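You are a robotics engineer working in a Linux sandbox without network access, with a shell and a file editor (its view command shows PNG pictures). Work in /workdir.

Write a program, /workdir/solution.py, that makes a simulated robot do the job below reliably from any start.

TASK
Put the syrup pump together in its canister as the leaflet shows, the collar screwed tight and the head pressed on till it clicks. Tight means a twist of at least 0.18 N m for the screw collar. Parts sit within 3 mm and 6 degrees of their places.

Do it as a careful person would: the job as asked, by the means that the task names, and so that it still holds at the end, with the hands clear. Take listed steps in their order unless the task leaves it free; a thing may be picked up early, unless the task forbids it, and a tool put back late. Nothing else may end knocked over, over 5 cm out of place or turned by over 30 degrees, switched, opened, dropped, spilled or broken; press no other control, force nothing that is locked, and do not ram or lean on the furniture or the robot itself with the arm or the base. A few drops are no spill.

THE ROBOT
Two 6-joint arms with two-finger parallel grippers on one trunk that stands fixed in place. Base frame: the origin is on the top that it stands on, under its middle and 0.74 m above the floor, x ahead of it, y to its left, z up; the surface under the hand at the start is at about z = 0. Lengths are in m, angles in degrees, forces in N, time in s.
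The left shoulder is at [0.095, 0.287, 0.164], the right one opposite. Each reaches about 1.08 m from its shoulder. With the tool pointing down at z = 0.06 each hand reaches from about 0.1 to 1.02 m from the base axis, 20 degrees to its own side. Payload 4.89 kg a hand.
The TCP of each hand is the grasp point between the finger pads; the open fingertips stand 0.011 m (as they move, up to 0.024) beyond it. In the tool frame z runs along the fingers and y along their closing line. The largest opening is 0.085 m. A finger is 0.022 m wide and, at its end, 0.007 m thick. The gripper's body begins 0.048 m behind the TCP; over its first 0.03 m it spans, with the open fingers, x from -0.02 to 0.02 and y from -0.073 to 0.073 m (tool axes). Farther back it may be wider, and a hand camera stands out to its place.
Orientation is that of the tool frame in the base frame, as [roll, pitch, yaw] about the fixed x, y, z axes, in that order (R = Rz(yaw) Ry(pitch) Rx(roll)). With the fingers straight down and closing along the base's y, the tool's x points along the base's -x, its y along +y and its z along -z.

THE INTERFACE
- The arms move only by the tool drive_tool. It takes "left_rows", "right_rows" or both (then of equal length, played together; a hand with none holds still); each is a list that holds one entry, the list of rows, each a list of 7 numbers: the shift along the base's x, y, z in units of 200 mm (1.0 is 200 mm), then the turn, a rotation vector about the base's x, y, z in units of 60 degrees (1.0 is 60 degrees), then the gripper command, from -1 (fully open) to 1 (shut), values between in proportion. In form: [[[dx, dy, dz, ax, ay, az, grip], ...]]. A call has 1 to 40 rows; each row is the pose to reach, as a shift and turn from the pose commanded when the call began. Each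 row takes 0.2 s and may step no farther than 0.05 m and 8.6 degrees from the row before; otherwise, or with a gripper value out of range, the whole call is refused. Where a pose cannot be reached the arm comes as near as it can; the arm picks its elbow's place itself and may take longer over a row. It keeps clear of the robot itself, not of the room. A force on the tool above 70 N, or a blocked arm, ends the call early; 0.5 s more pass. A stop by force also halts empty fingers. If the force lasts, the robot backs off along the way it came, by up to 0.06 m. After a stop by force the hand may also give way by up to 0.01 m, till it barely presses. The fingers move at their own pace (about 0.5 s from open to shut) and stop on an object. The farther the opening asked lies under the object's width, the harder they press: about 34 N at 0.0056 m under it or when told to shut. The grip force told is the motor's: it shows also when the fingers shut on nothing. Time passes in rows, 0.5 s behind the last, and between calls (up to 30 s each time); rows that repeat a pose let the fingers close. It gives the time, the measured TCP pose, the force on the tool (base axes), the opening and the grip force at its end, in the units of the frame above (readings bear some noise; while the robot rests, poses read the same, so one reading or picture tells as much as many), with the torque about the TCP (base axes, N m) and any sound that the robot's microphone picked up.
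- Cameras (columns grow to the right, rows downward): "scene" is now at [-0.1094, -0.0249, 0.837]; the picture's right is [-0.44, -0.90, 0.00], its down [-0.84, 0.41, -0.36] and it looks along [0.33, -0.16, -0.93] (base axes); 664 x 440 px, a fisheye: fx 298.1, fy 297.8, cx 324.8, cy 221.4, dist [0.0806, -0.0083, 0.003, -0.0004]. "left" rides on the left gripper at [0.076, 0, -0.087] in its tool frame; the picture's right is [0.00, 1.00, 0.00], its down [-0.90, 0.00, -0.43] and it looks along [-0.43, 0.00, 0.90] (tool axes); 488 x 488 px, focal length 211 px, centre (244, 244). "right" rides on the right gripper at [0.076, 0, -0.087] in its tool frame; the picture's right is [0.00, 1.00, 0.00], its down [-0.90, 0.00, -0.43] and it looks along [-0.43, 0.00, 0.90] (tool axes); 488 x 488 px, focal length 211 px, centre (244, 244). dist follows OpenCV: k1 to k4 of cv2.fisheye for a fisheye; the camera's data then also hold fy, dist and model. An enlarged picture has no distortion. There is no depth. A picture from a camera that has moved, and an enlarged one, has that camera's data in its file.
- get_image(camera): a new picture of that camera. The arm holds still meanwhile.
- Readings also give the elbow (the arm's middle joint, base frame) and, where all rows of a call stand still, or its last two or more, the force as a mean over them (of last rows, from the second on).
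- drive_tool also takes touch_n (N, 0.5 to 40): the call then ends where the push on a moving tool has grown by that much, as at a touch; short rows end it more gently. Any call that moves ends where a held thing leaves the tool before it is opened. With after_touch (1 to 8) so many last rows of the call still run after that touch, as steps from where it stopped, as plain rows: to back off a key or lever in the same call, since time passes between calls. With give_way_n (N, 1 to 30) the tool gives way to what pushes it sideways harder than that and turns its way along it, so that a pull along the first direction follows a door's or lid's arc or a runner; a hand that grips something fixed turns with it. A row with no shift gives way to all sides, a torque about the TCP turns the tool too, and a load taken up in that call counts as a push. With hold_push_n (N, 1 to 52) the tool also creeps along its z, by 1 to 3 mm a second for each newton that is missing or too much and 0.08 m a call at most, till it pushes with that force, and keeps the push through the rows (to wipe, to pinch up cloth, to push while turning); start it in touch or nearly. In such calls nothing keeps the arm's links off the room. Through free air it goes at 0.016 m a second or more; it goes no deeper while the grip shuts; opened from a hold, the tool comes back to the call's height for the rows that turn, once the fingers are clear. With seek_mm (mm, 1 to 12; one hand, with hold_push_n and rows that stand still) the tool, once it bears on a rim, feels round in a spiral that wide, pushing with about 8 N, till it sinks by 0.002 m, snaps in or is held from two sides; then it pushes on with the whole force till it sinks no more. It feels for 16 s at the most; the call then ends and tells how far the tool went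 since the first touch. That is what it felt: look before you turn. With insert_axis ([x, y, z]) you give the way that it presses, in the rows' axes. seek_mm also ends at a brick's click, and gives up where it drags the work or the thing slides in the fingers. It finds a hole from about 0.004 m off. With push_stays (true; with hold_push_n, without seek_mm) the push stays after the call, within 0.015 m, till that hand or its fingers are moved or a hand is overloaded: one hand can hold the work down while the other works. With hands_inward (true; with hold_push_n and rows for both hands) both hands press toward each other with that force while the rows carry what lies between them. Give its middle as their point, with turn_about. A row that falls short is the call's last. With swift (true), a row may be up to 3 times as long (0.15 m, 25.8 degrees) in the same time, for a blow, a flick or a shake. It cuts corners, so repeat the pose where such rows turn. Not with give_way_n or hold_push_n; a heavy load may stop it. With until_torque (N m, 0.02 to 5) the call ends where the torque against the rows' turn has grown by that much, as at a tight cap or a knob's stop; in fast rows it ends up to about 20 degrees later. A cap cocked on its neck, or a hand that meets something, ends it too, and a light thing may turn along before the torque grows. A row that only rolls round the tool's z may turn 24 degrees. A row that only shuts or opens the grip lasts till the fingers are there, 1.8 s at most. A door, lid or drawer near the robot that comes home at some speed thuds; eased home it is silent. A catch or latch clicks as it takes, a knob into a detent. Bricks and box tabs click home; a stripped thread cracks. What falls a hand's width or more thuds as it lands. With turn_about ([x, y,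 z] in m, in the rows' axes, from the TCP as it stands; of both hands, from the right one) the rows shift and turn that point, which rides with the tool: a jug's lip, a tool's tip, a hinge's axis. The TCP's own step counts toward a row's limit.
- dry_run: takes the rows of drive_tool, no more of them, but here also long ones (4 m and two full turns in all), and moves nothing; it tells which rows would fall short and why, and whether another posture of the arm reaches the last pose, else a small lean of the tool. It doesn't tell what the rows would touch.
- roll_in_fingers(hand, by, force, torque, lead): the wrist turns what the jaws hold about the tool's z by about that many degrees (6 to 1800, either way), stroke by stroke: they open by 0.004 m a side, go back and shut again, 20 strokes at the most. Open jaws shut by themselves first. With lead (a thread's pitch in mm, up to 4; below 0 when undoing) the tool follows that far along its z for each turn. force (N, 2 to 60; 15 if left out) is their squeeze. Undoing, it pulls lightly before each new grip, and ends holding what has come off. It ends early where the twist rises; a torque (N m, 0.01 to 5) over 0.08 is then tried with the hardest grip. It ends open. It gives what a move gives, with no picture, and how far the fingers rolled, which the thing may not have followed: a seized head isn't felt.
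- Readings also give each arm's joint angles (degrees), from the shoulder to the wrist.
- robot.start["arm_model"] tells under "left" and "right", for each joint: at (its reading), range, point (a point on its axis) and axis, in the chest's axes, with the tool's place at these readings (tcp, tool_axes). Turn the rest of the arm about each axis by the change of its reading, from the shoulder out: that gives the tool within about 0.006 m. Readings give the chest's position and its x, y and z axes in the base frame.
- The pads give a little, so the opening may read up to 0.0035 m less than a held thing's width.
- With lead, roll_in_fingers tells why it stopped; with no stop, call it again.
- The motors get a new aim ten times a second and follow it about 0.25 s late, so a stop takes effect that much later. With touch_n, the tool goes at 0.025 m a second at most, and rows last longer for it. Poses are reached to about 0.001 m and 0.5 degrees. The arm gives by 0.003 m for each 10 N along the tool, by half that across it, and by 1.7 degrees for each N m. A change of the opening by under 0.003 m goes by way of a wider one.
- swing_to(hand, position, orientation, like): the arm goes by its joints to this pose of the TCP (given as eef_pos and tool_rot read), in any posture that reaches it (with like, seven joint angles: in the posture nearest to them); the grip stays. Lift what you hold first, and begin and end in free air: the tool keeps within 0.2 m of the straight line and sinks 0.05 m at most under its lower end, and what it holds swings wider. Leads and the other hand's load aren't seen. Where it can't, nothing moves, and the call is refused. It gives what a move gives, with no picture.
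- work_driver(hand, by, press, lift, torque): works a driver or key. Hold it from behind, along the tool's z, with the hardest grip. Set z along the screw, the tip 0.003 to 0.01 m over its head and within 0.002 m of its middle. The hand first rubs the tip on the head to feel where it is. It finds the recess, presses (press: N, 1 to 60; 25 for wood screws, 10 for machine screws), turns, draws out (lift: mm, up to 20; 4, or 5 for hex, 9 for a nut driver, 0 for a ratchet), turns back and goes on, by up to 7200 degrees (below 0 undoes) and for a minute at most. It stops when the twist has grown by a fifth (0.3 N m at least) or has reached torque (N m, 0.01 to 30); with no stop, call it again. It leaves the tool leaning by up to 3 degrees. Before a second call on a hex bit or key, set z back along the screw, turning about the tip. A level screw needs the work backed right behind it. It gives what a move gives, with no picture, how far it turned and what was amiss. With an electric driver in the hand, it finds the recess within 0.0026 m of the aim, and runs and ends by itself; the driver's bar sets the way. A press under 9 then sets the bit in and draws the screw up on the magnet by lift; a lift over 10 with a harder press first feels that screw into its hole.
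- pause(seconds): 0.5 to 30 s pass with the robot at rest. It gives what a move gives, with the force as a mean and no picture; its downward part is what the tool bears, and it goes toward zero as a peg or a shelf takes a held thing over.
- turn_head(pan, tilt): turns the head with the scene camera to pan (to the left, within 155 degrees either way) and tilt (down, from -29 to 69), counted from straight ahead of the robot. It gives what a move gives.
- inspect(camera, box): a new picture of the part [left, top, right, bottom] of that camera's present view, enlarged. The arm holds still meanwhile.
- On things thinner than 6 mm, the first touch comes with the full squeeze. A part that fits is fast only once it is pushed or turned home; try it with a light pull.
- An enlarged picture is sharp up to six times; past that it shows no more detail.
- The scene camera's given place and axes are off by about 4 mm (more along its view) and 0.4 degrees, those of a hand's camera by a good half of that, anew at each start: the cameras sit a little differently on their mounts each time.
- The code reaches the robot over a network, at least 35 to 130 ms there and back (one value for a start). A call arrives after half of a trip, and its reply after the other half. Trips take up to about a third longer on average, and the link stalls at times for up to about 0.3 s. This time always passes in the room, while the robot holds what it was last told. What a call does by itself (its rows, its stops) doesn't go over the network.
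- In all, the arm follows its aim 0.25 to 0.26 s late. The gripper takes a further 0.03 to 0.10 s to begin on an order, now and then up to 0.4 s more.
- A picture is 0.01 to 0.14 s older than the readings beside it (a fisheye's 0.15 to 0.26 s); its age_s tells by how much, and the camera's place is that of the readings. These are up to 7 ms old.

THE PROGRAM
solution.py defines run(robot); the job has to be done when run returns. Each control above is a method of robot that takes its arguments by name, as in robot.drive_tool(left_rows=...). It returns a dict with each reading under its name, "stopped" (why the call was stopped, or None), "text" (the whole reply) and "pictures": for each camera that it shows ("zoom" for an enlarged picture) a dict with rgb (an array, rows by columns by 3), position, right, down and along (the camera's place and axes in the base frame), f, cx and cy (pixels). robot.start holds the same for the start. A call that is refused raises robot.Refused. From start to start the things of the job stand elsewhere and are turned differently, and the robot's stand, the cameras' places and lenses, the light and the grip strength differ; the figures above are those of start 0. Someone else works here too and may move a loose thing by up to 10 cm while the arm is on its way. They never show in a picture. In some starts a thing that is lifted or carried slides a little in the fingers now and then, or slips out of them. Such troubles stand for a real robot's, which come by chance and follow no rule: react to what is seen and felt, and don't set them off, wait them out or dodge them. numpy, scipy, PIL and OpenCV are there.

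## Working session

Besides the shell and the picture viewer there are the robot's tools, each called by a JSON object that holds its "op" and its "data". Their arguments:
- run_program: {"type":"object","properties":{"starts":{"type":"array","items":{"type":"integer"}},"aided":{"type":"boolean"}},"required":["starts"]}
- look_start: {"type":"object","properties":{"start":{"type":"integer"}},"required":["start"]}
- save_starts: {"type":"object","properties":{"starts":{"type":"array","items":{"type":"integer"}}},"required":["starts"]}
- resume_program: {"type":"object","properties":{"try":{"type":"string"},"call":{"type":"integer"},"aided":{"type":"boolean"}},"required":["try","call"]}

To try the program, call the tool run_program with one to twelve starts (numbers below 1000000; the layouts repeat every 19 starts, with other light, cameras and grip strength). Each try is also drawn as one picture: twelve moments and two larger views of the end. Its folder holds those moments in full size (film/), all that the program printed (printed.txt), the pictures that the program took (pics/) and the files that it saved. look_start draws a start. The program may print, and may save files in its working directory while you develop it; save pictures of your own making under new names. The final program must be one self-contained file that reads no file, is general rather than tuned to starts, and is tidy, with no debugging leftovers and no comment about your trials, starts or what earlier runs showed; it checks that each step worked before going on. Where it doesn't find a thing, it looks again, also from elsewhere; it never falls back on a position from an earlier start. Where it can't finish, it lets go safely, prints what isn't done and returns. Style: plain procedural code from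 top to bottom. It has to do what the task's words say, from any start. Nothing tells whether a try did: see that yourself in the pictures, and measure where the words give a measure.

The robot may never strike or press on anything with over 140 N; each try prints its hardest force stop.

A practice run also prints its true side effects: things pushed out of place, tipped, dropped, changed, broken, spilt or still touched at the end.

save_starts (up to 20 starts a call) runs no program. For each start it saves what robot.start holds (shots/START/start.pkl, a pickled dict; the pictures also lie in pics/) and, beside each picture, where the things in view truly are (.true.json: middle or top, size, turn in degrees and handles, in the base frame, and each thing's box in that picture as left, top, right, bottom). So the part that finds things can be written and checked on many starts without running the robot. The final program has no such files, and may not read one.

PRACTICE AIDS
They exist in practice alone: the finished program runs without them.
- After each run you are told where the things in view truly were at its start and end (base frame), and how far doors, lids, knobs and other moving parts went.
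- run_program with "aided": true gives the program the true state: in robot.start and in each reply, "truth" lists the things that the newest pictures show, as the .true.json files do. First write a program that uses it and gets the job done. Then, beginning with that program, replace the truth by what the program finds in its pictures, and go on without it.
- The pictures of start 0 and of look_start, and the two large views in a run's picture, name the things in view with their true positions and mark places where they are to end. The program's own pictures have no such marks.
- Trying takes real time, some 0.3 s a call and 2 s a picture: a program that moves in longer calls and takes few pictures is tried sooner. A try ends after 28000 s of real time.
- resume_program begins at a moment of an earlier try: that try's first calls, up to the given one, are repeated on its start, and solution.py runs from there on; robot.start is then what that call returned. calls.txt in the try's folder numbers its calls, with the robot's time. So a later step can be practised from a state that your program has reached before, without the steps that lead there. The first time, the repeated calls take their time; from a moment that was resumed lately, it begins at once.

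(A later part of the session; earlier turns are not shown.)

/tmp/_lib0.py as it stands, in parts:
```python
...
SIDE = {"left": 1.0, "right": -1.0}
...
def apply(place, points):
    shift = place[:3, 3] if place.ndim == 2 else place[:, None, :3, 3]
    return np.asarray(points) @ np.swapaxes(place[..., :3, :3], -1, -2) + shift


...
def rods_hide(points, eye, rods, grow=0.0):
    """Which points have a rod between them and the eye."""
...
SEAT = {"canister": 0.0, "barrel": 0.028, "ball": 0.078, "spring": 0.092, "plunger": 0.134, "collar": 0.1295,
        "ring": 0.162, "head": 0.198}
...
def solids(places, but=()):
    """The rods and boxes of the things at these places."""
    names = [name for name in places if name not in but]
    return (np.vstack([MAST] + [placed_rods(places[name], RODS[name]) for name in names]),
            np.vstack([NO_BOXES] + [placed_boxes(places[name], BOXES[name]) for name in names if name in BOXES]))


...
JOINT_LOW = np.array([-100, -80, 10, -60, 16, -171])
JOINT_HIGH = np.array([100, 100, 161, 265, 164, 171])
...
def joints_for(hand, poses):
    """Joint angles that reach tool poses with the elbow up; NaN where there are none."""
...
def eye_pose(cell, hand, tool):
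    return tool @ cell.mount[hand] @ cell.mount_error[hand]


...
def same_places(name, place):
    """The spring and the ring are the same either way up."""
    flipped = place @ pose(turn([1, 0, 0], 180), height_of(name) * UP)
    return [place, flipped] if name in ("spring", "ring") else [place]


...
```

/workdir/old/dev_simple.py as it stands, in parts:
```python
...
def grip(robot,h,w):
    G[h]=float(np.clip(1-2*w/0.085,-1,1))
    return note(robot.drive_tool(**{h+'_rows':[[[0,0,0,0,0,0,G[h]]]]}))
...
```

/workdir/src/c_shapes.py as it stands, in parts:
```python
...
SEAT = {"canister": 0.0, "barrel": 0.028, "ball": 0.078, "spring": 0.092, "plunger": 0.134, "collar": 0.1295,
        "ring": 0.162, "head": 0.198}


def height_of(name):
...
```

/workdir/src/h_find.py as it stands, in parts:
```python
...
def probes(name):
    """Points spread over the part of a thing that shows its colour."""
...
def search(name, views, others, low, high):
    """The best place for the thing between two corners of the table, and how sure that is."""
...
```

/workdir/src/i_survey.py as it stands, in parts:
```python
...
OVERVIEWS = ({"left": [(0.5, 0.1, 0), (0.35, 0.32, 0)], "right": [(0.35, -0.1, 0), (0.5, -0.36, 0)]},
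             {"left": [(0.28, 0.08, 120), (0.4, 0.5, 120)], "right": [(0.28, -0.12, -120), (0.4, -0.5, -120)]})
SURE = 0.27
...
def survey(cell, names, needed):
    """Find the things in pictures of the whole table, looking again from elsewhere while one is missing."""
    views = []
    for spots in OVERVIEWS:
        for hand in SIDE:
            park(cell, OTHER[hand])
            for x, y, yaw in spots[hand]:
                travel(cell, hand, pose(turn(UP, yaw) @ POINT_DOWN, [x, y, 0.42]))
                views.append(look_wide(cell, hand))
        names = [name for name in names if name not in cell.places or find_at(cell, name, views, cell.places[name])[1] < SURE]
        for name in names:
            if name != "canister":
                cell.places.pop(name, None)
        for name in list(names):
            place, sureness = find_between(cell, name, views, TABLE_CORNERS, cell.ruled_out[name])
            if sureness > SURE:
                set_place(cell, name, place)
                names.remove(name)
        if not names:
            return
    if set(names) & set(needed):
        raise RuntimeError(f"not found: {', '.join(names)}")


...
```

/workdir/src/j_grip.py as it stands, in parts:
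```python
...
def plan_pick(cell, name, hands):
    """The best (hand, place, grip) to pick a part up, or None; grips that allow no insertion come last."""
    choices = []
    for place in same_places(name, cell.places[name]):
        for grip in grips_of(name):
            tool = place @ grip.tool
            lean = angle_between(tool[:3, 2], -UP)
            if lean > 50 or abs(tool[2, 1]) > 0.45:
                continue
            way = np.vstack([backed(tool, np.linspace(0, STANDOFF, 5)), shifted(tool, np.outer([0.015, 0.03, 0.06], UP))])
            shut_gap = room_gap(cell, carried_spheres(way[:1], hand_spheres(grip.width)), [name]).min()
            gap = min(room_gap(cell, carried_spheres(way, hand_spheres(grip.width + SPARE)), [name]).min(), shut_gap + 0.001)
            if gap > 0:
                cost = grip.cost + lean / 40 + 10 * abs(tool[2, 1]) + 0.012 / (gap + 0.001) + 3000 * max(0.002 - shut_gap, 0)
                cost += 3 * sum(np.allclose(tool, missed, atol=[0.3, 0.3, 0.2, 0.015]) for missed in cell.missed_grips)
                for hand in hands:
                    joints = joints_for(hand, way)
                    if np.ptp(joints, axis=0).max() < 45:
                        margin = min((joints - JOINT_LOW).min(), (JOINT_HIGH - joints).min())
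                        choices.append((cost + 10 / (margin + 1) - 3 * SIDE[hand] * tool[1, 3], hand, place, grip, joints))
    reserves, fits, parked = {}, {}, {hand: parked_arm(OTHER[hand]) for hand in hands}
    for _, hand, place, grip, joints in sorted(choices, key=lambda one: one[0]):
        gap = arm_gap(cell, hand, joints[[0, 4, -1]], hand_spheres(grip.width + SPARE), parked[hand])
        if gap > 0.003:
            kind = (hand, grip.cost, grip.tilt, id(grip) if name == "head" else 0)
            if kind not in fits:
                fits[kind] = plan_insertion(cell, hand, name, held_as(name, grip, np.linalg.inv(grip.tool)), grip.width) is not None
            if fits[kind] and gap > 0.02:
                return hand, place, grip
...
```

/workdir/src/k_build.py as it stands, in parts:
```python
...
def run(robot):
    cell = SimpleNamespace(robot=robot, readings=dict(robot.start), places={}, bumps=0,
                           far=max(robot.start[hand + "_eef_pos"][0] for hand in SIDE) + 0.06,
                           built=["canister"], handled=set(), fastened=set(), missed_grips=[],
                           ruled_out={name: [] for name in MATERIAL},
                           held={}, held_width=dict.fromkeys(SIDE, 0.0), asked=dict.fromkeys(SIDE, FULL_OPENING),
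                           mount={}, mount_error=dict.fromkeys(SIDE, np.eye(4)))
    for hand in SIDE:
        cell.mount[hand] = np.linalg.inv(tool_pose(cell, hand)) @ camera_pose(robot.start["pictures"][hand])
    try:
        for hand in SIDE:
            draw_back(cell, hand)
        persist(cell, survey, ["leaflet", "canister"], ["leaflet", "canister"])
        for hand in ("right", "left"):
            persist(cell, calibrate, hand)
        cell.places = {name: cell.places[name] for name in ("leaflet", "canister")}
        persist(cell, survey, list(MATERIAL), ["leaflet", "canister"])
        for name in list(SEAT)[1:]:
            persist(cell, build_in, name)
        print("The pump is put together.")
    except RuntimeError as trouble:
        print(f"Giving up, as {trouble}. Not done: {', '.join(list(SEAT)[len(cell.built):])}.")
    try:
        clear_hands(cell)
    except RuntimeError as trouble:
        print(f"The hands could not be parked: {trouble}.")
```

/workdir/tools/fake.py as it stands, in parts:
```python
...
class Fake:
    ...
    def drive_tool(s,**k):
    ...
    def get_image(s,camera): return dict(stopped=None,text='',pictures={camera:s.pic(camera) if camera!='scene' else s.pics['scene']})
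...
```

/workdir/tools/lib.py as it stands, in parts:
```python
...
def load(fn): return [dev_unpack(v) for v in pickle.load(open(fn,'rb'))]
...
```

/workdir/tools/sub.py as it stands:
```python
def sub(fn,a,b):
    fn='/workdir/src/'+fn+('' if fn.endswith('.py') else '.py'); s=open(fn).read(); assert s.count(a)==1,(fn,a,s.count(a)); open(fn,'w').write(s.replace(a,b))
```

{"op": "run_program", "data": {"starts": [40,41,42,43,44,45], "aided": true}}

```text
start 40: the program ran to its end; ended at 1201 s after 678 calls; force stops 0; side effects: none; picture: runs/030_start40/film.png
truly, at the start (base frame, m): syrup canister middle [0.281, -0.087, 0.072], turned -22.0 degrees; pump barrel middle [0.45, 0.341, 0.022], turned -120.0 degrees; steel spring middle [0.268, 0.328, 0.029], turned 83.0 degrees; pump plunger middle [0.214, 0.081, 0.038], turned 150.0 degrees; portion ring middle [0.152, -0.215, 0.007], turned -15.0 degrees; screw collar middle [0.432, -0.217, 0.025], turned -5.0 degrees; pump head middle [0.343, -0.427, 0.023], turned 84.0 degrees; leaflet middle [0.617, -0.061, 0.133], turned -92.0 degrees; parts board middle [0.358, -0.32, 0.017], turned -90.0 degrees; parts board middle [0.345, 0.253, 0.042], turned -102.0 degrees
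truly, at the end (base frame, m): syrup canister middle [0.281, -0.087, 0.072], turned -22.0 degrees; pump barrel middle [0.282, -0.087, 0.093], turned 86.0 degrees; pump plunger middle [0.282, -0.087, 0.172], turned 165.0 degrees; portion ring middle [0.282, -0.088, 0.169], turned -51.0 degrees; screw collar middle [0.281, -0.087, 0.146], turned 164.0 degrees; pump head middle [0.27, -0.114, 0.212], turned -23.0 degrees
Trouble: the barrel slipped out of the fingers.
Trouble: the ball slipped out of the fingers.
Trouble: the plunger slipped out of the fingers.
Trouble: the head slipped out of the fingers.
The pump is put together.

start 41: the program ran to its end; ended at 1555 s after 1001 calls; force stops 0; side effects: none; picture: runs/030_start41/film.png
truly, at the start (base frame, m): syrup canister middle [0.4, 0.022, 0.072], turned -3.0 degrees; pump barrel middle [0.419, 0.232, 0.022], turned 86.0 degrees; steel spring middle [0.226, 0.091, 0.021], turned 146.0 degrees; pump plunger middle [0.276, 0.071, 0.038], turned -94.0 degrees; portion ring middle [0.246, -0.051, 0.007], turned -113.0 degrees; screw collar middle [0.235, -0.28, 0.025], turned -60.0 degrees; pump head middle [0.461, -0.311, 0.018], turned 60.0 degrees; leaflet middle [0.602, 0.103, 0.133], turned -93.0 degrees; parts board middle [0.341, 0.334, 0.042], turned -94.0 degrees; parts board middle [0.307, -0.271, 0.017], turned -77.0 degrees
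truly, at the end (base frame, m): syrup canister middle [0.4, 0.022, 0.072], turned -18.0 degrees; pump barrel middle [0.4, 0.021, 0.093], turned -38.0 degrees; pump plunger middle [0.4, 0.022, 0.172], turned 45.0 degrees; portion ring middle [0.4, 0.022, 0.169], turned 161.0 degrees; screw collar middle [0.4, 0.022, 0.146], turned -67.0 degrees; pump head middle [0.391, -0.006, 0.211], turned -18.0 degrees
Trouble: the barrel slipped out of the fingers.
Trouble: the ball slipped out of the fingers.
Trouble: the ball was not found.
Trouble: the ball was not found.
Trouble: the ball was not found.
Trouble: the ball was not found.
Trouble: the ball was not found.
Trouble: the collar slipped out of the fingers.
Trouble: the ring slipped out of the fingers.
The pump is put together.

start 42: the program ran to its end; ended at 1140 s after 666 calls; force stops 0; side effects: none; picture: runs/030_start42/film.png
truly, at the start (base frame, m): syrup canister middle [0.387, -0.069, 0.072], turned -31.0 degrees; pump barrel middle [0.275, 0.141, 0.017], turned 37.0 degrees; steel spring middle [0.406, 0.313, 0.029], turned 172.0 degrees; pump plunger middle [0.47, 0.077, 0.038], turned -149.0 degrees; portion ring middle [0.387, -0.195, 0.007], turned 125.0 degrees; screw collar middle [0.339, -0.29, 0.025], turned -73.0 degrees; pump head middle [0.411, -0.428, 0.023], turned -20.0 degrees; leaflet middle [0.613, -0.056, 0.133], turned -93.0 degrees; parts board middle [0.313, 0.265, 0.042], turned -106.0 degrees; parts board middle [0.339, -0.335, 0.017], turned -92.0 degrees
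truly, at the end (base frame, m): syrup canister middle [0.387, -0.069, 0.072], turned -32.0 degrees; pump barrel middle [0.387, -0.069, 0.093], turned -29.0 degrees; steel spring middle [0.387, -0.069, 0.113], turned -156.0 degrees; pump plunger middle [0.387, -0.069, 0.172], turned 105.0 degrees; portion ring middle [0.387, -0.069, 0.169], turned 166.0 degrees; screw collar middle [0.387, -0.069, 0.146], turned -93.0 degrees; pump head middle [0.371, -0.093, 0.212], turned -33.0 degrees
Trouble: the ball slipped out of the fingers.
Trouble: the plunger slipped out of the fingers.
Trouble: the collar slipped out of the fingers.
Trouble: the ring slipped out of the fingers.
The pump is put together.

start 43: the program ran to its end; ended at 846 s after 665 calls; force stops 0; side effects: pump ball on the floor; picture: runs/030_start43/film.png
truly, at the start (base frame, m): syrup canister middle [0.394, 0.07, 0.072], turned -7.0 degrees; pump barrel middle [0.192, 0.233, 0.017], turned 136.0 degrees; steel spring middle [0.366, 0.244, 0.029], turned 82.0 degrees; pump plunger middle [0.287, 0.271, 0.046], turned 172.0 degrees; portion ring middle [0.406, -0.127, 0.015], turned 127.0 degrees; screw collar middle [0.444, -0.278, 0.025], turned 87.0 degrees; pump head middle [0.284, -0.201, 0.023], turned 120.0 degrees; leaflet middle [0.601, 0.112, 0.133], turned -94.0 degrees; parts board middle [0.338, -0.193, 0.017], turned -87.0 degrees; parts board middle [0.31, 0.343, 0.042], turned -106.0 degrees
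truly, at the end (base frame, m): syrup canister middle [0.394, 0.07, 0.072], turned -7.0 degrees; pump barrel middle [0.394, 0.07, 0.093], turned -87.0 degrees; steel spring middle [0.366, 0.244, 0.029], turned 82.0 degrees; pump plunger middle [0.287, 0.271, 0.046], turned 172.0 degrees; portion ring middle [0.406, -0.127, 0.015], turned 127.0 degrees; screw collar middle [0.444, -0.278, 0.025], turned 87.0 degrees; pump head middle [0.284, -0.201, 0.023], turned 120.0 degrees
Trouble: the barrel slipped out of the fingers.
Trouble: the ball is not where it was.
Trouble: the ball slipped out of the fingers.
Trouble: the ball was not found.
Trouble: the ball was not found.
Trouble: the ball is not where it was.
Trouble: the ball was not found.
Trouble: the ball was not found.
Trouble: the ball was not found.
Giving up, as the step failed again and again. Not done: ball, spring, plunger, collar, ring, head.

start 44: the program ran to its end; ended at 1126 s after 636 calls; force stops 0; side effects: none; picture: runs/030_start44/film.png
truly, at the start (base frame, m): syrup canister middle [0.316, 0.016, 0.072], turned -126.0 degrees; pump barrel middle [0.264, 0.177, 0.015], turned 172.0 degrees; steel spring middle [0.367, 0.362, 0.029], turned 33.0 degrees; pump plunger middle [0.426, 0.416, 0.046], turned -135.0 degrees; portion ring middle [0.449, -0.232, 0.015], turned 136.0 degrees; screw collar middle [0.406, -0.327, 0.025], turned -170.0 degrees; pump head middle [0.217, -0.217, 0.023], turned -98.0 degrees; leaflet middle [0.608, 0.019, 0.133], turned -92.0 degrees; parts board middle [0.328, 0.369, 0.042], turned -94.0 degrees; parts board middle [0.343, -0.235, 0.017], turned -78.0 degrees
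truly, at the end (base frame, m): syrup canister middle [0.316, 0.016, 0.072], turned -132.0 degrees; pump barrel middle [0.316, 0.016, 0.093], turned -123.0 degrees; steel spring middle [0.317, 0.016, 0.113], turned -141.0 degrees; pump plunger middle [0.316, 0.016, 0.172], turned 31.0 degrees; portion ring middle [0.316, 0.016, 0.169], turned -150.0 degrees; screw collar middle [0.316, 0.016, 0.146], turned -101.0 degrees; pump head middle [0.294, 0.036, 0.212], turned -132.0 degrees
Trouble: the ball slipped out of the fingers.
Trouble: the plunger slipped out of the fingers.
Trouble: the collar slipped out of the fingers.
Trouble: the ring slipped out of the fingers.
The pump is put together.

start 45: the program ran to its end; ended at 1223 s after 694 calls; force stops 0; side effects: none; picture: runs/030_start45/film.png
truly, at the start (base frame, m): syrup canister middle [0.19, -0.062, 0.072], turned 171.0 degrees; pump barrel middle [0.207, 0.278, 0.023], turned -72.0 degrees; steel spring middle [0.398, 0.253, 0.029], turned 105.0 degrees; pump plunger middle [0.384, 0.191, 0.046], turned -129.0 degrees; portion ring middle [0.316, 0.018, 0.007], turned 7.0 degrees; screw collar middle [0.379, -0.172, 0.017], turned -119.0 degrees; pump head middle [0.333, -0.442, 0.023], turned 115.0 degrees; leaflet middle [0.568, -0.067, 0.133], turned -90.0 degrees; parts board middle [0.301, 0.186, 0.042], turned -89.0 degrees; parts board middle [0.262, -0.364, 0.017], turned -100.0 degrees
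truly, at the end (base frame, m): syrup canister middle [0.189, -0.062, 0.072], turned 167.0 degrees; steel spring middle [0.189, -0.061, 0.113], turned 37.0 degrees; pump plunger middle [0.189, -0.061, 0.172], turned 73.0 degrees; portion ring middle [0.189, -0.061, 0.169], turned 22.0 degrees; screw collar middle [0.189, -0.062, 0.146], turned -52.0 degrees; pump head middle [0.195, -0.033, 0.212], turned 167.0 degrees
Trouble: the ball slipped out of the fingers.
Trouble: the spring slipped out of the fingers.
Trouble: the plunger slipped out of the fingers.
Trouble: the collar is not where it was.
Trouble: the collar slipped out of the fingers.
The pump is put together.
```

```bash
cd /workdir; grep -h "TESTDROP ball" runs/030_*/log.txt; for s in 41 43; do echo == $s; grep -E "ball" runs/030_start$s/log.txt | grep -v "build_in\|pick_up\|look_at_pump\|TROUBLE" | cut -c1-150 | head -24; done; sed -n '/tighten_collar/,/look_at_pump/p' runs/030_start41/log.txt | cut -c1-330
```

```text
 228   406   TESTDROP ball [291.7 203.9 117.1] step [ 0.  0. 20.]
 204   359   TESTDROP ball [332.7 236.8 234.3] step [ 7.  -9.7  2.2]
 152   261   TESTDROP ball [300.2 172.2 240.9] step [ 18.7 -26.6   6.5]
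 255   399   TESTDROP ball [259.8 293.4 158.4] step [ 0.  0. 20.]
 144   253   TESTDROP ball [324.8 233.8 237. ] step [  8.1 -30.8   1.8]
 157   264   TESTDROP ball [261.9 122.7 217.1] step [-0.5 -5.4  0.8]
== 41
  86   109     find_between ['survey'] ball 0.38 at [296.5 277.5  26. ] tilt 0.0 err [-0.5  0.5 -1. ] ttilt 0
 140   201     find_between ['find_at'] ball 0.41 at [295.5 277.5  26. ] tilt 0.0 err [-1.5  0.5 -1. ] ttilt 0
 140   201     find_at ['survey'] ball 0.41 at [295.5 277.5  26. ] tilt 0.0 err [-1.5  0.5 -1. ] ttilt 0
 193   340     find_between ['find_at'] ball 0.57 at [297.  277.5  26. ] tilt 0.0 err [-0.   0.5 -1. ] ttilt 0
 193   340     find_at ['locate'] ball 0.57 at [297.  277.5  26. ] tilt 0.0 err [-0.   0.5 -1. ] ttilt 0
 193   340     find_between ['locate'] ball 0.57 at [297.  277.5  26. ] tilt 0.0 err [-0.   0.5 -1. ] ttilt 0
 197   347     find_between ['find_at'] ball 0.57 at [297.5 277.5  26. ] tilt 0.0 err [ 0.5  0.5 -1. ] ttilt 0
 197   347     find_at ['take_hold'] ball 0.57 at [297.5 277.5  26. ] tilt 0.0 err [ 0.5  0.5 -1. ] ttilt 0
 204   359   TESTDROP ball [332.7 236.8 234.3] step [ 7.  -9.7  2.2]
 238   386     find_between ['survey'] ball 0.22 at [339.  227.5  14. ] tilt 0.0 err [-3.   0.5 -1. ] ttilt 10
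 270   423     find_between ['survey'] ball 0.21 at [341.5 227.5  14. ] tilt 0.0 err [-0.5  0.5 -1. ] ttilt 10
 270   423 in_barrel right ball
 305   457     find_between ['survey'] ball 0.23 at [340. 227.  14.] tilt 0.0 err [-2.  0. -1.] ttilt 10
 337   494     find_between ['survey'] ball 0.24 at [341.  227.5  14. ] tilt 0.0 err [-1.   0.5 -1. ] ttilt 10
 337   494 in_barrel right ball
 372   528     find_between ['survey'] ball 0.24 at [340.5 227.   14. ] tilt 0.0 err [-1.5  0.  -1. ] ttilt 10
 404   564     find_between ['survey'] ball 0.23 at [341.5 227.   14. ] tilt 0.0 err [-0.5  0.  -1. ] ttilt 10
 404   564 in_barrel right ball
 439   598     find_between ['survey'] ball 0.27 at [339. 227.  14.] tilt 0.0 err [-3.  0. -1.] ttilt 10
 471   634     find_between ['survey'] ball 0.24 at [340.5 227.5  14. ] tilt 0.0 err [-1.5  0.5 -1. ] ttilt 10
 471   634 in_barrel right ball
 506   668     find_between ['survey'] ball 0.23 at [339. 227.  14.] tilt 0.0 err [-3.  0. -1.] ttilt 10
 538   704     find_between ['survey'] ball 0.24 at [341.  227.5  14. ] tilt 0.0 err [-1.   0.5 -1. ] ttilt 10
 538   704 in_barrel right ball
== 43
  87   112     find_between ['survey'] ball 0.44 at [255.  296.5  26. ] tilt 0.0 err [-0.  -0.5 -1. ] ttilt 0
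 144   201     find_between ['find_at'] ball 0.47 at [255.  296.5  26. ] tilt 0.0 err [-0.  -0.5 -1. ] ttilt 0
 144   201     find_at ['survey'] ball 0.47 at [255.  296.5  26. ] tilt 0.0 err [-0.  -0.5 -1. ] ttilt 0
 198   320     find_between ['find_at'] ball 0.50 at [254.5 297.5  26. ] tilt 0.0 err [-0.5  0.5 -1. ] ttilt 0
 198   320     find_at ['locate'] ball 0.50 at [254.5 297.5  26. ] tilt 0.0 err [-0.5  0.5 -1. ] ttilt 0
 198   320     find_between ['locate'] ball 0.49 at [254.5 297.5  26. ] tilt 0.0 err [-0.5  0.5 -1. ] ttilt 0
 203   334     find_between ['find_at'] ball 0.00 None
 203   334     find_at ['take_hold'] ball 0.00 None
 235   361     find_between ['find_at'] ball 0.45 at [255.  296.5  26. ] tilt 0.0 err [-0.  -0.5 -1. ] ttilt 0
 235   361     find_at ['survey'] ball 0.45 at [255.  296.5  26. ] tilt 0.0 err [-0.  -0.5 -1. ] ttilt 0
 240   378     find_between ['find_at'] ball 0.53 at [256. 297.  26.] tilt 0.0 err [ 1.  0. -1.] ttilt 0
 240   378     find_at ['locate'] ball 0.53 at [256. 297.  26.] tilt 0.0 err [ 1.  0. -1.] ttilt 0
 240   378     find_between ['locate'] ball 0.52 at [256. 297.  26.] tilt 0.0 err [ 1.  0. -1.] ttilt 0
 244   385     find_between ['find_at'] ball 0.61 at [254.5 297.5  26. ] tilt 0.0 err [-0.5  0.5 -1. ] ttilt 0
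 244   385     find_at ['take_hold'] ball 0.61 at [254.5 297.5  26. ] tilt 0.0 err [-0.5  0.5 -1. ] ttilt 0
 255   399   TESTDROP ball [259.8 293.4 158.4] step [ 0.  0. 20.]
 289   425     find_between ['survey'] ball 0.22 at [368.5 233.5  14. ] tilt 0.0 err [-357.5 -559.5  747. ] ttilt 60
 321   463     find_between ['survey'] ball 0.27 at [367.5 235.   14. ] tilt 0.0 err [-358.5 -558.   747. ] ttilt 60
 321   463 in_barrel right ball
 356   499     find_between ['survey'] ball 0.21 at [364.5 234.   14. ] tilt 0.0 err [-361.5 -559.   747. ] ttilt 60
 388   536     find_between ['survey'] ball 0.26 at [370. 251.  14.] tilt 0.0 err [-356. -542.  747.] ttilt 60
 388   536 in_barrel right ball
 423   571     find_between ['survey'] ball 0.23 at [364.5 233.5  14. ] tilt 0.0 err [-361.5 -559.5  747. ] ttilt 60
 455   608     find_between ['survey'] ball 0.27 at [370. 253.  14.] tilt 0.0 err [-356. -540.  747.] ttilt 60
 807  1125 tighten_collar right
 811  1132     fit ['check_canister', 'over_pump'] canister 0.83 at [398.6  22.2  70.4] tilt 0.0 err [-1.4  0.2 -1.6] ttilt 0 dyaw 93.0 moved [-1.3 -0.3 -0.1]
 819  1213   ! ['tighten_collar'] ['fingers rolled: 899.0', 'strokes: 8', 'stopped: the twist at the wrist rose to the torque asked for']
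 819  1213     rolled [0.3996, 0.0221, 0.1624] [0.0, -0.01, 0.0]
 820  1215 look_at_pump right collar
```

```bash
cd /workdir && python - <<'E'
import glob,re
out=[]
for f in sorted(glob.glob('runs/0[123]*/log.txt')):
    L=open(f).read().split('\n'); k=[i for i,l in enumerate(L) if 'fingers rolled' in l]
    if not k: continue
    y=lambda ls:[float(l.split('dyaw ')[1].split()[0]) for l in ls if 'check_canister' in l and 'dyaw' in l]
    a,b=y(L[:k[0]]),y(L[k[-1]:])
    if a and b: out.append((round((b[0]-a[-1]+180)%360-180),f.split('/')[1],re.search(r"rolled: (\d+)",L[k[0]])[1],re.search(r"strokes: (\d+)",L[k[0]])[1],len(k),[l.split()[4] for l in L[:k[0]] if 'shut' in l][-1]))
for o in sorted(out): print(*o,end=' | ')
E
echo; grep -E "ball" runs/030_start41/log.txt | grep -E "locate|take_hold" | tail -5 | cut -c1-130;  grep -E "ball" runs/030_start43/log.txt | grep -E "locate|take_hold" | tail -2 | cut -c1-130; cat tools/show.py; python tools/show.py runs/030_start43 203 203 488 1; cp /tmp/show.png /tmp/a.png; grep -n "locate\|nudge" runs/030_start41/log.txt | sed -n 7,14p | cut -c1-100
```

```text
-2 025_start26 710 8 2 29.3 | -1 019_start0 898 8 1 33.1 | 0 019_start15 898 8 1 32.8 | 0 020_start11 897 8 1 26.6 | 0 021_start2 690 8 2 33.7 | 0 021_start4 857 7 1 37.5 | 0 021_start5 802 9 1 36.8 | 0 021_start6 690 8 2 43.4 | 0 021_start8 852 7 2 33.0 | 0 024_start17 955 8 1 22.6 | 0 024_start18 880 9 1 34.1 | 0 024_start9 674 7 2 20.8 | 0 025_start37 690 8 2 35.1 | 0 026_start22 823 8 1 28.6 | 0 030_start40 800 9 1 37.5 | 1 024_start13 799 9 1 22.5 | 1 030_start42 852 7 2 34.2 | 2 026_start19 673 7 2 30.9 | 3 019_start1 898 8 1 25.3 | 4 030_start45 898 8 1 33.6 | 6 015_start10 778 8 2 42.0 | 6 020_start12 898 8 1 41.9 | 6 024_start10 690 8 2 42.4 | 6 024_start16 648 8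 2 41.8 | 6 030_start44 852 9 2 41.4 | 7 021_start7 821 10 1 43.7 | 9 024_start14 690 7 2 34.7 | 12 020_start3 898 8 1 42.1 | 15 030_start41 899 8 1 40.8 | 
 193   340     find_between ['locate'] ball 0.57 at [297.  277.5  26. ] tilt 0.0 err [-0.   0.5 -1. ] ttilt 0
 197   347     find_at ['take_hold'] ball 0.57 at [297.5 277.5  26. ] tilt 0.0 err [ 0.5  0.5 -1. ] ttilt 0
 581   760     find_at ['locate'] ball 0.35 at [342.5 227.5  14. ] tilt 0.0 err [ 0.5  0.5 -1. ] ttilt 10
 581   760     find_between ['locate'] ball 0.35 at [342.5 227.5  14. ] tilt 0.0 err [ 0.5  0.5 -1. ] ttilt 10
 585   765     find_at ['take_hold'] ball 0.40 at [342.5 227.5  14. ] tilt 0.0 err [ 0.5  0.5 -1. ] ttilt 10
 463   630     find_between ['locate'] ball 0.20 at [373.5 249.5  14. ] tilt 0.0 err [-352.5 -543.5  747. ] ttilt 60
 463   630   TROUBLE the ball is not where it was ['pick_up', 'locate']
exec(open('/workdir/tools/lib.py').read())
# show.py rundir n0 n1 [size cols]
ims=[]; a,b=int(sys.argv[2]),int(sys.argv[3])
for p in pickle.load(open(sys.argv[1]+'/views.pkl','rb')):
    if a<=p['n']<=b:
        v=dev_unpack(p); im=v['rgb'].astype(np.uint8).copy()
        cv2.putText(im,f"{p['n']} {p['camera']} {p['tag'][:22]}",(5,24),0,.7,(255,255,0),2); ims.append(im)
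dev_sheet(ims,int(sys.argv[5]) if len(sys.argv)>5 else 3,'/tmp/show.png',int(sys.argv[4]) if len(sys.argv)>4 else 420)
210: 581   760     find_at ['locate'] ball 0.35 at [342.5 227.5  14. ] tilt 0.0 err [ 0.5  0.5 -1. ]
211: 581   760     find_between ['locate'] ball 0.35 at [342.5 227.5  14. ] tilt 0.0 err [ 0.5  0.5 
229: 618   819     find_at ['locate'] spring 0.61 at [226.   90.9  19.3] tilt 0.1 err [-0.  -0.1 -1.
230: 618   819     find_between ['locate'] spring 0.60 at [225.9  90.9  19.1] tilt 0.1 err [-0.1 -0.
246: 661   894     find_at ['locate'] plunger 0.62 at [276.1  71.4  37.5] tilt 0.2 err [ 0.1  0.4 -0
247: 661   894     find_between ['locate'] plunger 0.63 at [276.   71.3  37.6] tilt 0.1 err [-0.   0
265: 709   976     find_at ['locate'] collar 0.43 at [ 234.1 -280.1   23.1] tilt 0.3 err [-0.9 -0.1 
266: 709   976     find_between ['locate'] collar 0.43 at [ 234.1 -280.1   23.1] tilt 0.3 err [-0.9 
```

```bash
cd /workdir && python tools/show.py runs/030_start41 578 585 400 4; python - <<'E'
import cv2,numpy as np
a=cv2.resize(cv2.imread('/tmp/a.png'),(400,400)); b=cv2.imread('/tmp/show.png'); cv2.imwrite('/tmp/show.png',np.hstack([a,b[:400,:800],b[:400,1200:]]))
E
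for r in 021_start2 024_start9 030_start44; do grep -A1 "fingers rolled" runs/$r/log.txt | cut -c1-250; done
```

```text
 374   647   ! ['tighten_collar'] ['fingers rolled: 690.0', 'strokes: 8']
 374   647     rolled [0.281, -0.0867, 0.1621] [0.0, 0.0, -0.01]
 375   670   ! ['tighten_collar'] ['fingers rolled: 110.0', 'strokes: 3', 'stopped: the twist at the wrist rose to the torque asked for']
 375   670     rolled [0.2807, -0.0869, 0.1629] [0.0, 0.01, 0.0]
 370   638   ! ['tighten_collar'] ['fingers rolled: 674.0', 'strokes: 7']
 370   638     rolled [0.3776, -0.0514, 0.1627] [-0.01, 0.01, 0.0]
 371   660   ! ['tighten_collar'] ['fingers rolled: 135.0', 'strokes: 3', 'stopped: the twist at the wrist rose to the torque asked for']
 371   660     rolled [0.3772, -0.0513, 0.1626] [0.04, 0.01, 0.02]
 468   820   ! ['tighten_collar'] ['fingers rolled: 852.0', 'strokes: 9']
 468   820     rolled [0.3163, 0.0163, 0.1626] [-0.05, -0.05, 0.0]
 469   842   ! ['tighten_collar'] ['fingers rolled: 88.0', 'strokes: 3', 'stopped: the twist at the wrist rose to the torque asked for']
 469   842     rolled [0.3165, 0.0165, 0.1622] [-0.03, 0.06, 0.03]
```

View /tmp/show.png

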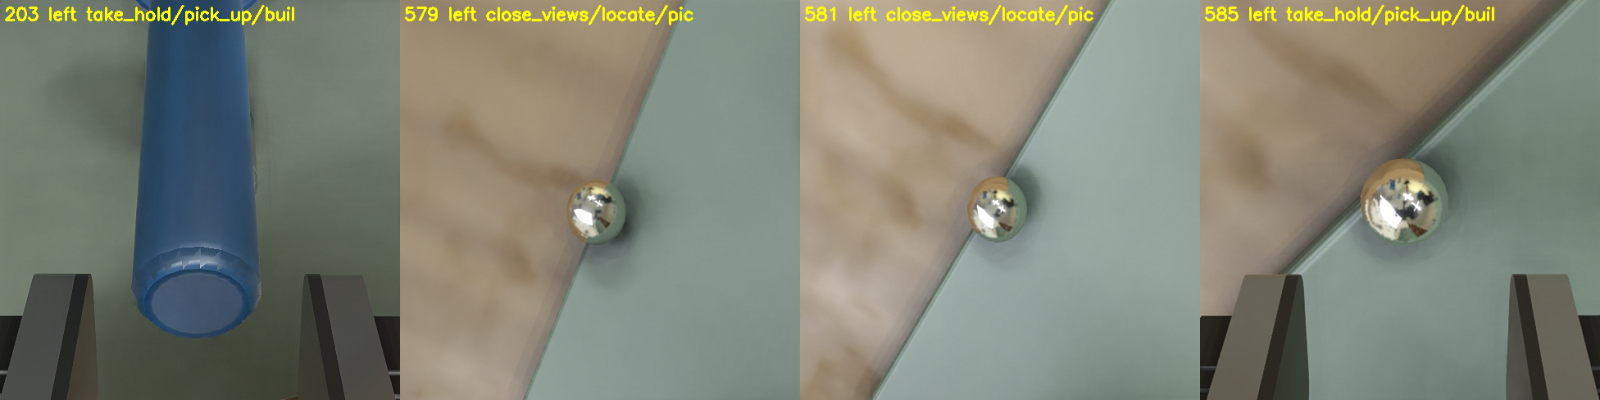

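```bash
cd /workdir && cat > /tmp/e.py <<'E'
exec(open('tools/sub.py').read())
sub('i_survey','''    """Find the things in pictures of the whole table, looking again from elsewhere while one is missing."""
''','''    """Find the things in pictures of the whole table, looking again from elsewhere while one is missing.

    In the end a doubtful find of a part is taken too, since a close look comes before any grip."""
''')
sub('i_survey','''            if sureness > SURE:
''','''            if sureness > (0.6 * SURE if spots is OVERVIEWS[-1] and name in PARTS else SURE):
''')
sub('c_shapes','''        "ring": 0.162, "head": 0.198}
''','''        "ring": 0.162, "head": 0.198}
PARTS = list(SEAT)[1:]
''')
sub('k_build','for name in list(SEAT)[1:]:','for name in PARTS:')
sub('j_grip','''    choices = []
    for place in same_places(name, cell.places[name]):
''','''    choices, rods = [], solids(cell.places, [name])[0]
    for place in same_places(name, cell.places[name]):
''')
sub('j_grip','''                for hand in hands:
                    joints = joints_for(hand, way)
                    if np.ptp(joints, axis=0).max() < 45:
                        margin = min((joints - JOINT_LOW).min(), (JOINT_HIGH - joints).min())
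                        choices.append((cost + 10 / (margin + 1) - 3 * SIDE[hand] * tool[1, 3], hand, place, grip, joints))
''','''                cost += 4 * (rods_hide(apply(place, probes(name)), eye_pose(cell, "left", way[4])[:3, 3], rods).mean() > 0.4)
                for hand in hands:
                    joints = joints_for(hand, way)
                    if np.ptp(joints, axis=0).max() < 45:
                        margin = min((joints - JOINT_LOW).min(), (JOINT_HIGH - joints).min())
                        choices.append((cost + 10 / (margin + 1) - 3 * SIDE[hand] * tool[1, 3], hand, place, grip, joints))
''')
E
python /tmp/e.py; grep "fingers rolled" runs/020_start3/log.txt runs/024_start9/log.txt | cut -c1-100
cat > solution.py <<'E'
FORCE = 5
def run(robot):
    s = robot.start
    h = min(("left", "right"), key=lambda h: s[h+"_eef_pos"][2])
    for k in range(5):
        r = robot.roll_in_fingers(hand=h, by=1800, force=FORCE, torque=.3, lead=3)
        print([l for l in r["text"].split("\n") if l.startswith(("fingers", "strokes"))], r[h+"_eef_pos"], r["stopped"])
        if r["stopped"]: break
E
```

```text
runs/020_start3/log.txt: 352   783   ! ['tighten_collar'] ['fingers rolled: 898.0', 'strokes: 8', 's
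runs/024_start9/log.txt: 370   638   ! ['tighten_collar'] ['fingers rolled: 674.0', 'strokes: 7']
runs/024_start9/log.txt: 371   660   ! ['tighten_collar'] ['fingers rolled: 135.0', 'strokes: 3', 's
```

{"op": "resume_program", "data": {"try": "020_start3", "call": 351}}

```text
start 3: the program ran to its end; ended at 789 s after 1 calls; force stops 0; side effects: none; picture: runs/031_start3/film.png
truly, at the start (base frame, m): syrup canister middle [0.4, 0.022, 0.072], turned -3.0 degrees; pump barrel middle [0.419, 0.232, 0.022], turned 86.0 degrees; steel spring middle [0.226, 0.091, 0.021], turned 146.0 degrees; pump plunger middle [0.276, 0.071, 0.038], turned -94.0 degrees; portion ring middle [0.246, -0.051, 0.007], turned -113.0 degrees; screw collar middle [0.235, -0.28, 0.025], turned -60.0 degrees; pump head middle [0.461, -0.311, 0.018], turned 60.0 degrees; leaflet middle [0.602, 0.103, 0.133], turned -93.0 degrees; parts board middle [0.307, -0.271, 0.017], turned -77.0 degrees; parts board middle [0.341, 0.334, 0.042], turned -94.0 degrees
truly, at the end (base frame, m): syrup canister middle [0.4, 0.022, 0.072], turned -3.0 degrees; pump barrel middle [0.4, 0.022, 0.093], turned 107.0 degrees; pump plunger middle [0.4, 0.022, 0.172], turned 35.0 degrees; portion ring middle [0.246, -0.051, 0.007], turned -113.0 degrees; screw collar middle [0.4, 0.022, 0.146], turned 125.0 degrees; pump head middle [0.461, -0.311, 0.018], turned 60.0 degrees; leaflet middle [0.602, 0.103, 0.133], turned -93.0 degrees; parts board middle [0.307, -0.271, 0.017], turned -77.0 degrees; parts board middle [0.34, 0.334, 0.042], turned -94.0 degrees
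['fingers rolled: 821.0', 'strokes: 9'] [0.3995, 0.0221, 0.162] the twist at the wrist rose to the torque asked for
```

{"op": "resume_program", "data": {"try": "024_start9", "call": 369}}

```text
start 9: the program ran to its end; ended at 661 s after 2 calls; force stops 0; side effects: none; picture: runs/032_start9/film.png
truly, at the start (base frame, m): syrup canister middle [0.378, -0.051, 0.072], turned 135.0 degrees; pump barrel middle [0.249, 0.262, 0.023], turned 5.0 degrees; valve ball middle [0.318, 0.147, 0.027], turned -88.0 degrees; steel spring middle [0.237, 0.032, 0.021], turned -63.0 degrees; pump plunger middle [0.333, 0.188, 0.046], turned -164.0 degrees; portion ring middle [0.432, -0.414, 0.015], turned -126.0 degrees; screw collar middle [0.339, -0.219, 0.017], turned 124.0 degrees; pump head middle [0.388, -0.534, 0.018], turned -6.0 degrees; leaflet middle [0.631, -0.131, 0.133], turned -89.0 degrees; parts board middle [0.341, -0.411, 0.017], turned -75.0 degrees; parts board middle [0.356, 0.208, 0.042], turned -88.0 degrees
truly, at the end (base frame, m): syrup canister middle [0.377, -0.051, 0.072], turned 133.0 degrees; pump barrel middle [0.378, -0.051, 0.093], turned -65.0 degrees; valve ball middle [0.378, -0.051, 0.085], turned -76.0 degrees; pump plunger middle [0.377, -0.051, 0.172], turned 166.0 degrees; portion ring middle [0.432, -0.414, 0.015], turned -126.0 degrees; screw collar middle [0.377, -0.051, 0.146], turned 143.0 degrees; pump head middle [0.388, -0.534, 0.018], turned -6.0 degrees; leaflet middle [0.631, -0.131, 0.133], turned -89.0 degrees; parts board middle [0.356, 0.208, 0.042], turned -89.0 degrees; parts board middle [0.341, -0.411, 0.017], turned -75.0 degrees
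['fingers rolled: 710.0', 'strokes: 8'] [0.3776, -0.0515, 0.1623] None
['fingers rolled: 110.0', 'strokes: 3'] [0.3775, -0.0513, 0.1618] the twist at the wrist rose to the torque asked for
```

```bash
cd /workdir && python - <<'E'
import pickle
for r in ('020_start3','024_start9'):
    T=pickle.load(open(f'runs/{r}/views.pkl','rb'))[-1]['truth']; print(r,T['collar']['yaw'],T['canister']['yaw'],T['collar']['yaw']-T['canister']['yaw'])
E
cat > solution.py <<'E'
import numpy as np
FORCE = 6
def run(robot):
    s = robot.start
    h = min(("left", "right"), key=lambda h: s[h+"_eef_pos"][2])
    for k in range(5):
        r = robot.roll_in_fingers(hand=h, by=1800, force=FORCE, torque=.3, lead=3)
        print([l for l in r["text"].split("\n") if l.startswith(("fingers", "strokes"))], r[h+"_eef_pos"], r["stopped"])
        if r["stopped"]: break
E
```

```text
020_start3 114.0 -15.0 129.0
024_start9 146.0 135.0 11.0
```

{"op": "resume_program", "data": {"try": "020_start3", "call": 351}}

```text
start 3: the program ran to its end; ended at 782 s after 1 calls; force stops 0; side effects: none; picture: runs/033_start3/film.png
truly, at the start (base frame, m): syrup canister middle [0.4, 0.022, 0.072], turned -3.0 degrees; pump barrel middle [0.419, 0.232, 0.022], turned 86.0 degrees; steel spring middle [0.226, 0.091, 0.021], turned 146.0 degrees; pump plunger middle [0.276, 0.071, 0.038], turned -94.0 degrees; portion ring middle [0.246, -0.051, 0.007], turned -113.0 degrees; screw collar middle [0.235, -0.28, 0.025], turned -60.0 degrees; pump head middle [0.461, -0.311, 0.018], turned 60.0 degrees; leaflet middle [0.602, 0.103, 0.133], turned -93.0 degrees; parts board middle [0.307, -0.271, 0.017], turned -77.0 degrees; parts board middle [0.341, 0.334, 0.042], turned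 -94.0 degrees
truly, at the end (base frame, m): syrup canister middle [0.4, 0.022, 0.072], turned -3.0 degrees; pump plunger middle [0.399, 0.022, 0.172], turned -22.0 degrees; portion ring middle [0.246, -0.051, 0.007], turned -113.0 degrees; screw collar middle [0.4, 0.022, 0.146], turned 127.0 degrees; pump head middle [0.461, -0.311, 0.018], turned 60.0 degrees; leaflet middle [0.602, 0.103, 0.133], turned -93.0 degrees; parts board middle [0.307, -0.271, 0.017], turned -77.0 degrees; parts board middle [0.34, 0.334, 0.042], turned -94.0 degrees
['fingers rolled: 821.0', 'strokes: 8'] [0.3993, 0.0224, 0.163] the twist at the wrist rose to the torque asked for
```

```bash
cd /workdir && cat >> solution.py <<'E'
    robot.drive_tool(**{h+"_rows": [[[0,0,0,0,0,0,1]]]})
    out = []
    for k in range(14):
        r = robot.drive_tool(**{h+"_rows": [[[0,0,0,0,0,-.3/60,1]]*3]}); out.append(r[h+"_ft_torque"][2])
    print("further", out)
    robot.drive_tool(**{h+"_rows": [[[0,0,0,0,0,0,-1]]]})
E
```

```text
(no output)
```

{"op": "resume_program", "data": {"try": "020_start3", "call": 351}}

```text
start 3: the program ran to its end; ended at 801 s after 17 calls; force stops 0; side effects: none; picture: runs/034_start3/film.png
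truly, at the start (base frame, m): syrup canister middle [0.4, 0.022, 0.072], turned -3.0 degrees; pump barrel middle [0.419, 0.232, 0.022], turned 86.0 degrees; steel spring middle [0.226, 0.091, 0.021], turned 146.0 degrees; pump plunger middle [0.276, 0.071, 0.038], turned -94.0 degrees; portion ring middle [0.246, -0.051, 0.007], turned -113.0 degrees; screw collar middle [0.235, -0.28, 0.025], turned -60.0 degrees; pump head middle [0.461, -0.311, 0.018], turned 60.0 degrees; leaflet middle [0.602, 0.103, 0.133], turned -93.0 degrees; parts board middle [0.307, -0.271, 0.017], turned -77.0 degrees; parts board middle [0.341, 0.334, 0.042], turned -94.0 degrees
truly, at the end (base frame, m): syrup canister middle [0.4, 0.022, 0.072], turned -3.0 degrees; pump plunger middle [0.399, 0.022, 0.172], turned -23.0 degrees; portion ring middle [0.246, -0.051, 0.007], turned -113.0 degrees; screw collar middle [0.4, 0.022, 0.146], turned 124.0 degrees; pump head middle [0.461, -0.311, 0.018], turned 60.0 degrees; leaflet middle [0.602, 0.103, 0.133], turned -93.0 degrees; parts board middle [0.307, -0.271, 0.017], turned -77.0 degrees; parts board middle [0.34, 0.334, 0.042], turned -94.0 degrees
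['fingers rolled: 821.0', 'strokes: 8'] [0.3993, 0.0224, 0.163] the twist at the wrist rose to the torque asked for
further [0.2, 0.15, 0.24, 0.24, 0.19, 0.3, 0.22, 0.27, 0.24, 0.31, 0.21, 0.32, 0.24, 0.31]
```

{"op": "resume_program", "data": {"try": "024_start9", "call": 369}}

```text
start 9: the program ran to its end; ended at 679 s after 18 calls; force stops 0; side effects: none; picture: runs/035_start9/film.png
truly, at the start (base frame, m): syrup canister middle [0.378, -0.051, 0.072], turned 135.0 degrees; pump barrel middle [0.249, 0.262, 0.023], turned 5.0 degrees; valve ball middle [0.318, 0.147, 0.027], turned -88.0 degrees; steel spring middle [0.237, 0.032, 0.021], turned -63.0 degrees; pump plunger middle [0.333, 0.188, 0.046], turned -164.0 degrees; portion ring middle [0.432, -0.414, 0.015], turned -126.0 degrees; screw collar middle [0.339, -0.219, 0.017], turned 124.0 degrees; pump head middle [0.388, -0.534, 0.018], turned -6.0 degrees; leaflet middle [0.631, -0.131, 0.133], turned -89.0 degrees; parts board middle [0.341, -0.411, 0.017], turned -75.0 degrees; parts board middle [0.356, 0.208, 0.042], turned -88.0 degrees
truly, at the end (base frame, m): syrup canister middle [0.377, -0.052, 0.072], turned 134.0 degrees; pump plunger middle [0.378, -0.052, 0.172], turned 139.0 degrees; portion ring middle [0.432, -0.414, 0.015], turned -126.0 degrees; screw collar middle [0.377, -0.052, 0.146], turned 144.0 degrees; pump head middle [0.388, -0.534, 0.018], turned -6.0 degrees; leaflet middle [0.631, -0.131, 0.133], turned -89.0 degrees; parts board middle [0.356, 0.208, 0.042], turned -89.0 degrees; parts board middle [0.341, -0.411, 0.017], turned -75.0 degrees
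['fingers rolled: 674.0', 'strokes: 7'] [0.3776, -0.0514, 0.1625] None
['fingers rolled: 135.0', 'strokes: 3'] [0.3772, -0.0513, 0.1624] the twist at the wrist rose to the torque asked for
further [0.11, 0.21, 0.25, 0.06, 0.45, 0.14, 0.36, 0.33, 0.59, 0.37, 0.42, 0.33, 0.34, 0.42]
```

```bash
cd /workdir && cat > solution.py <<'E'
import numpy as np
FORCE = 6
def yaws(robot, h):
    T = {t["name"].split()[-1]: t for t in robot.get_image(camera=h)["truth"]}
    return [T[n]["yaw"] if n in T else None for n in ("collar", "canister")]
def run(robot):
    s = robot.start
    h = min(("left", "right"), key=lambda h: s[h+"_eef_pos"][2])
    for k in range(5):
        r = robot.roll_in_fingers(hand=h, by=1800, force=FORCE, torque=.3, lead=3)
        if r["stopped"]: break
    print([t for t in robot.get_image(camera=h)["truth"] if "collar" in t["name"]])
    robot.drive_tool(**{h+"_rows": [[[0,0,0,0,0,0,1]]]})
    for j in range(8):
        out = []
        for k in range(4):
            r = robot.drive_tool(**{h+"_rows": [[[0,0,0,0,0,-1/60,1]]*3]}); out.append(r[h+"_ft_torque"][2])
            if "heard" in r["text"]: out.append([l for l in r["text"].split("\n") if "heard" in l])
        print(out, yaws(robot, h), r[h+"_force"])
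    robot.drive_tool(**{h+"_rows": [[[0,0,0,0,0,0,-1]]]})
E
```

```text
(no output)
```

{"op": "resume_program", "data": {"try": "020_start3", "call": 351, "aided": true}}

```text
start 3: the program ran to its end; ended at 823 s after 44 calls; force stops 0; side effects: none; picture: runs/036_start3/film.png
truly, at the start (base frame, m): syrup canister middle [0.4, 0.022, 0.072], turned -3.0 degrees; pump barrel middle [0.419, 0.232, 0.022], turned 86.0 degrees; steel spring middle [0.226, 0.091, 0.021], turned 146.0 degrees; pump plunger middle [0.276, 0.071, 0.038], turned -94.0 degrees; portion ring middle [0.246, -0.051, 0.007], turned -113.0 degrees; screw collar middle [0.235, -0.28, 0.025], turned -60.0 degrees; pump head middle [0.461, -0.311, 0.018], turned 60.0 degrees; leaflet middle [0.602, 0.103, 0.133], turned -93.0 degrees; parts board middle [0.307, -0.271, 0.017], turned -77.0 degrees; parts board middle [0.341, 0.334, 0.042], turned -94.0 degrees
truly, at the end (base frame, m): syrup canister middle [0.4, 0.023, 0.072], turned -21.0 degrees; pump plunger middle [0.4, 0.023, 0.172], turned -42.0 degrees; portion ring middle [0.246, -0.051, 0.007], turned -113.0 degrees; screw collar middle [0.4, 0.023, 0.146], turned 101.0 degrees; pump head middle [0.461, -0.311, 0.018], turned 60.0 degrees; leaflet middle [0.602, 0.103, 0.133], turned -93.0 degrees; parts board middle [0.307, -0.271, 0.017], turned -77.0 degrees; parts board middle [0.34, 0.334, 0.042], turned -94.0 degrees
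[{'name': 'screw collar', 'centre': [0.4, 0.022, 0.146], 'size': [0.052, 0.052, 0.033], 'yaw': 127.0, 'tilt': 0, 'foot_top_z': [0.129, 0.162]}]
[0.26, 0.28, 0.38, 0.34] [124.0, -3.0] [-3.8, 1.3, 2.8]
[0.39, 0.3, 0.47, 0.46] [123.0, -3.0] [-5.2, -3.4, 1.0]
[0.58, 0.7, 0.48, 0.76] [120.0, -4.0] [1.1, -0.5, -0.5]
[0.42, 0.4, 0.51, 0.36] [116.0, -7.0] [0.1, 0.0, 1.4]
[0.5, 0.51, 0.42, 0.43] [113.0, -10.0] [-0.4, 2.9, 1.4]
[0.54, 0.38, 0.43, 0.37] [109.0, -13.0] [1.5, 0.8, -0.5]
[0.67, 0.26, 0.36, 0.1] [105.0, -17.0] [4.4, 2.0, -2.6]
[0.27, 0.37, 0.22, 0.36] [101.0, -20.0] [0.3, 4.3, 0.2]
```

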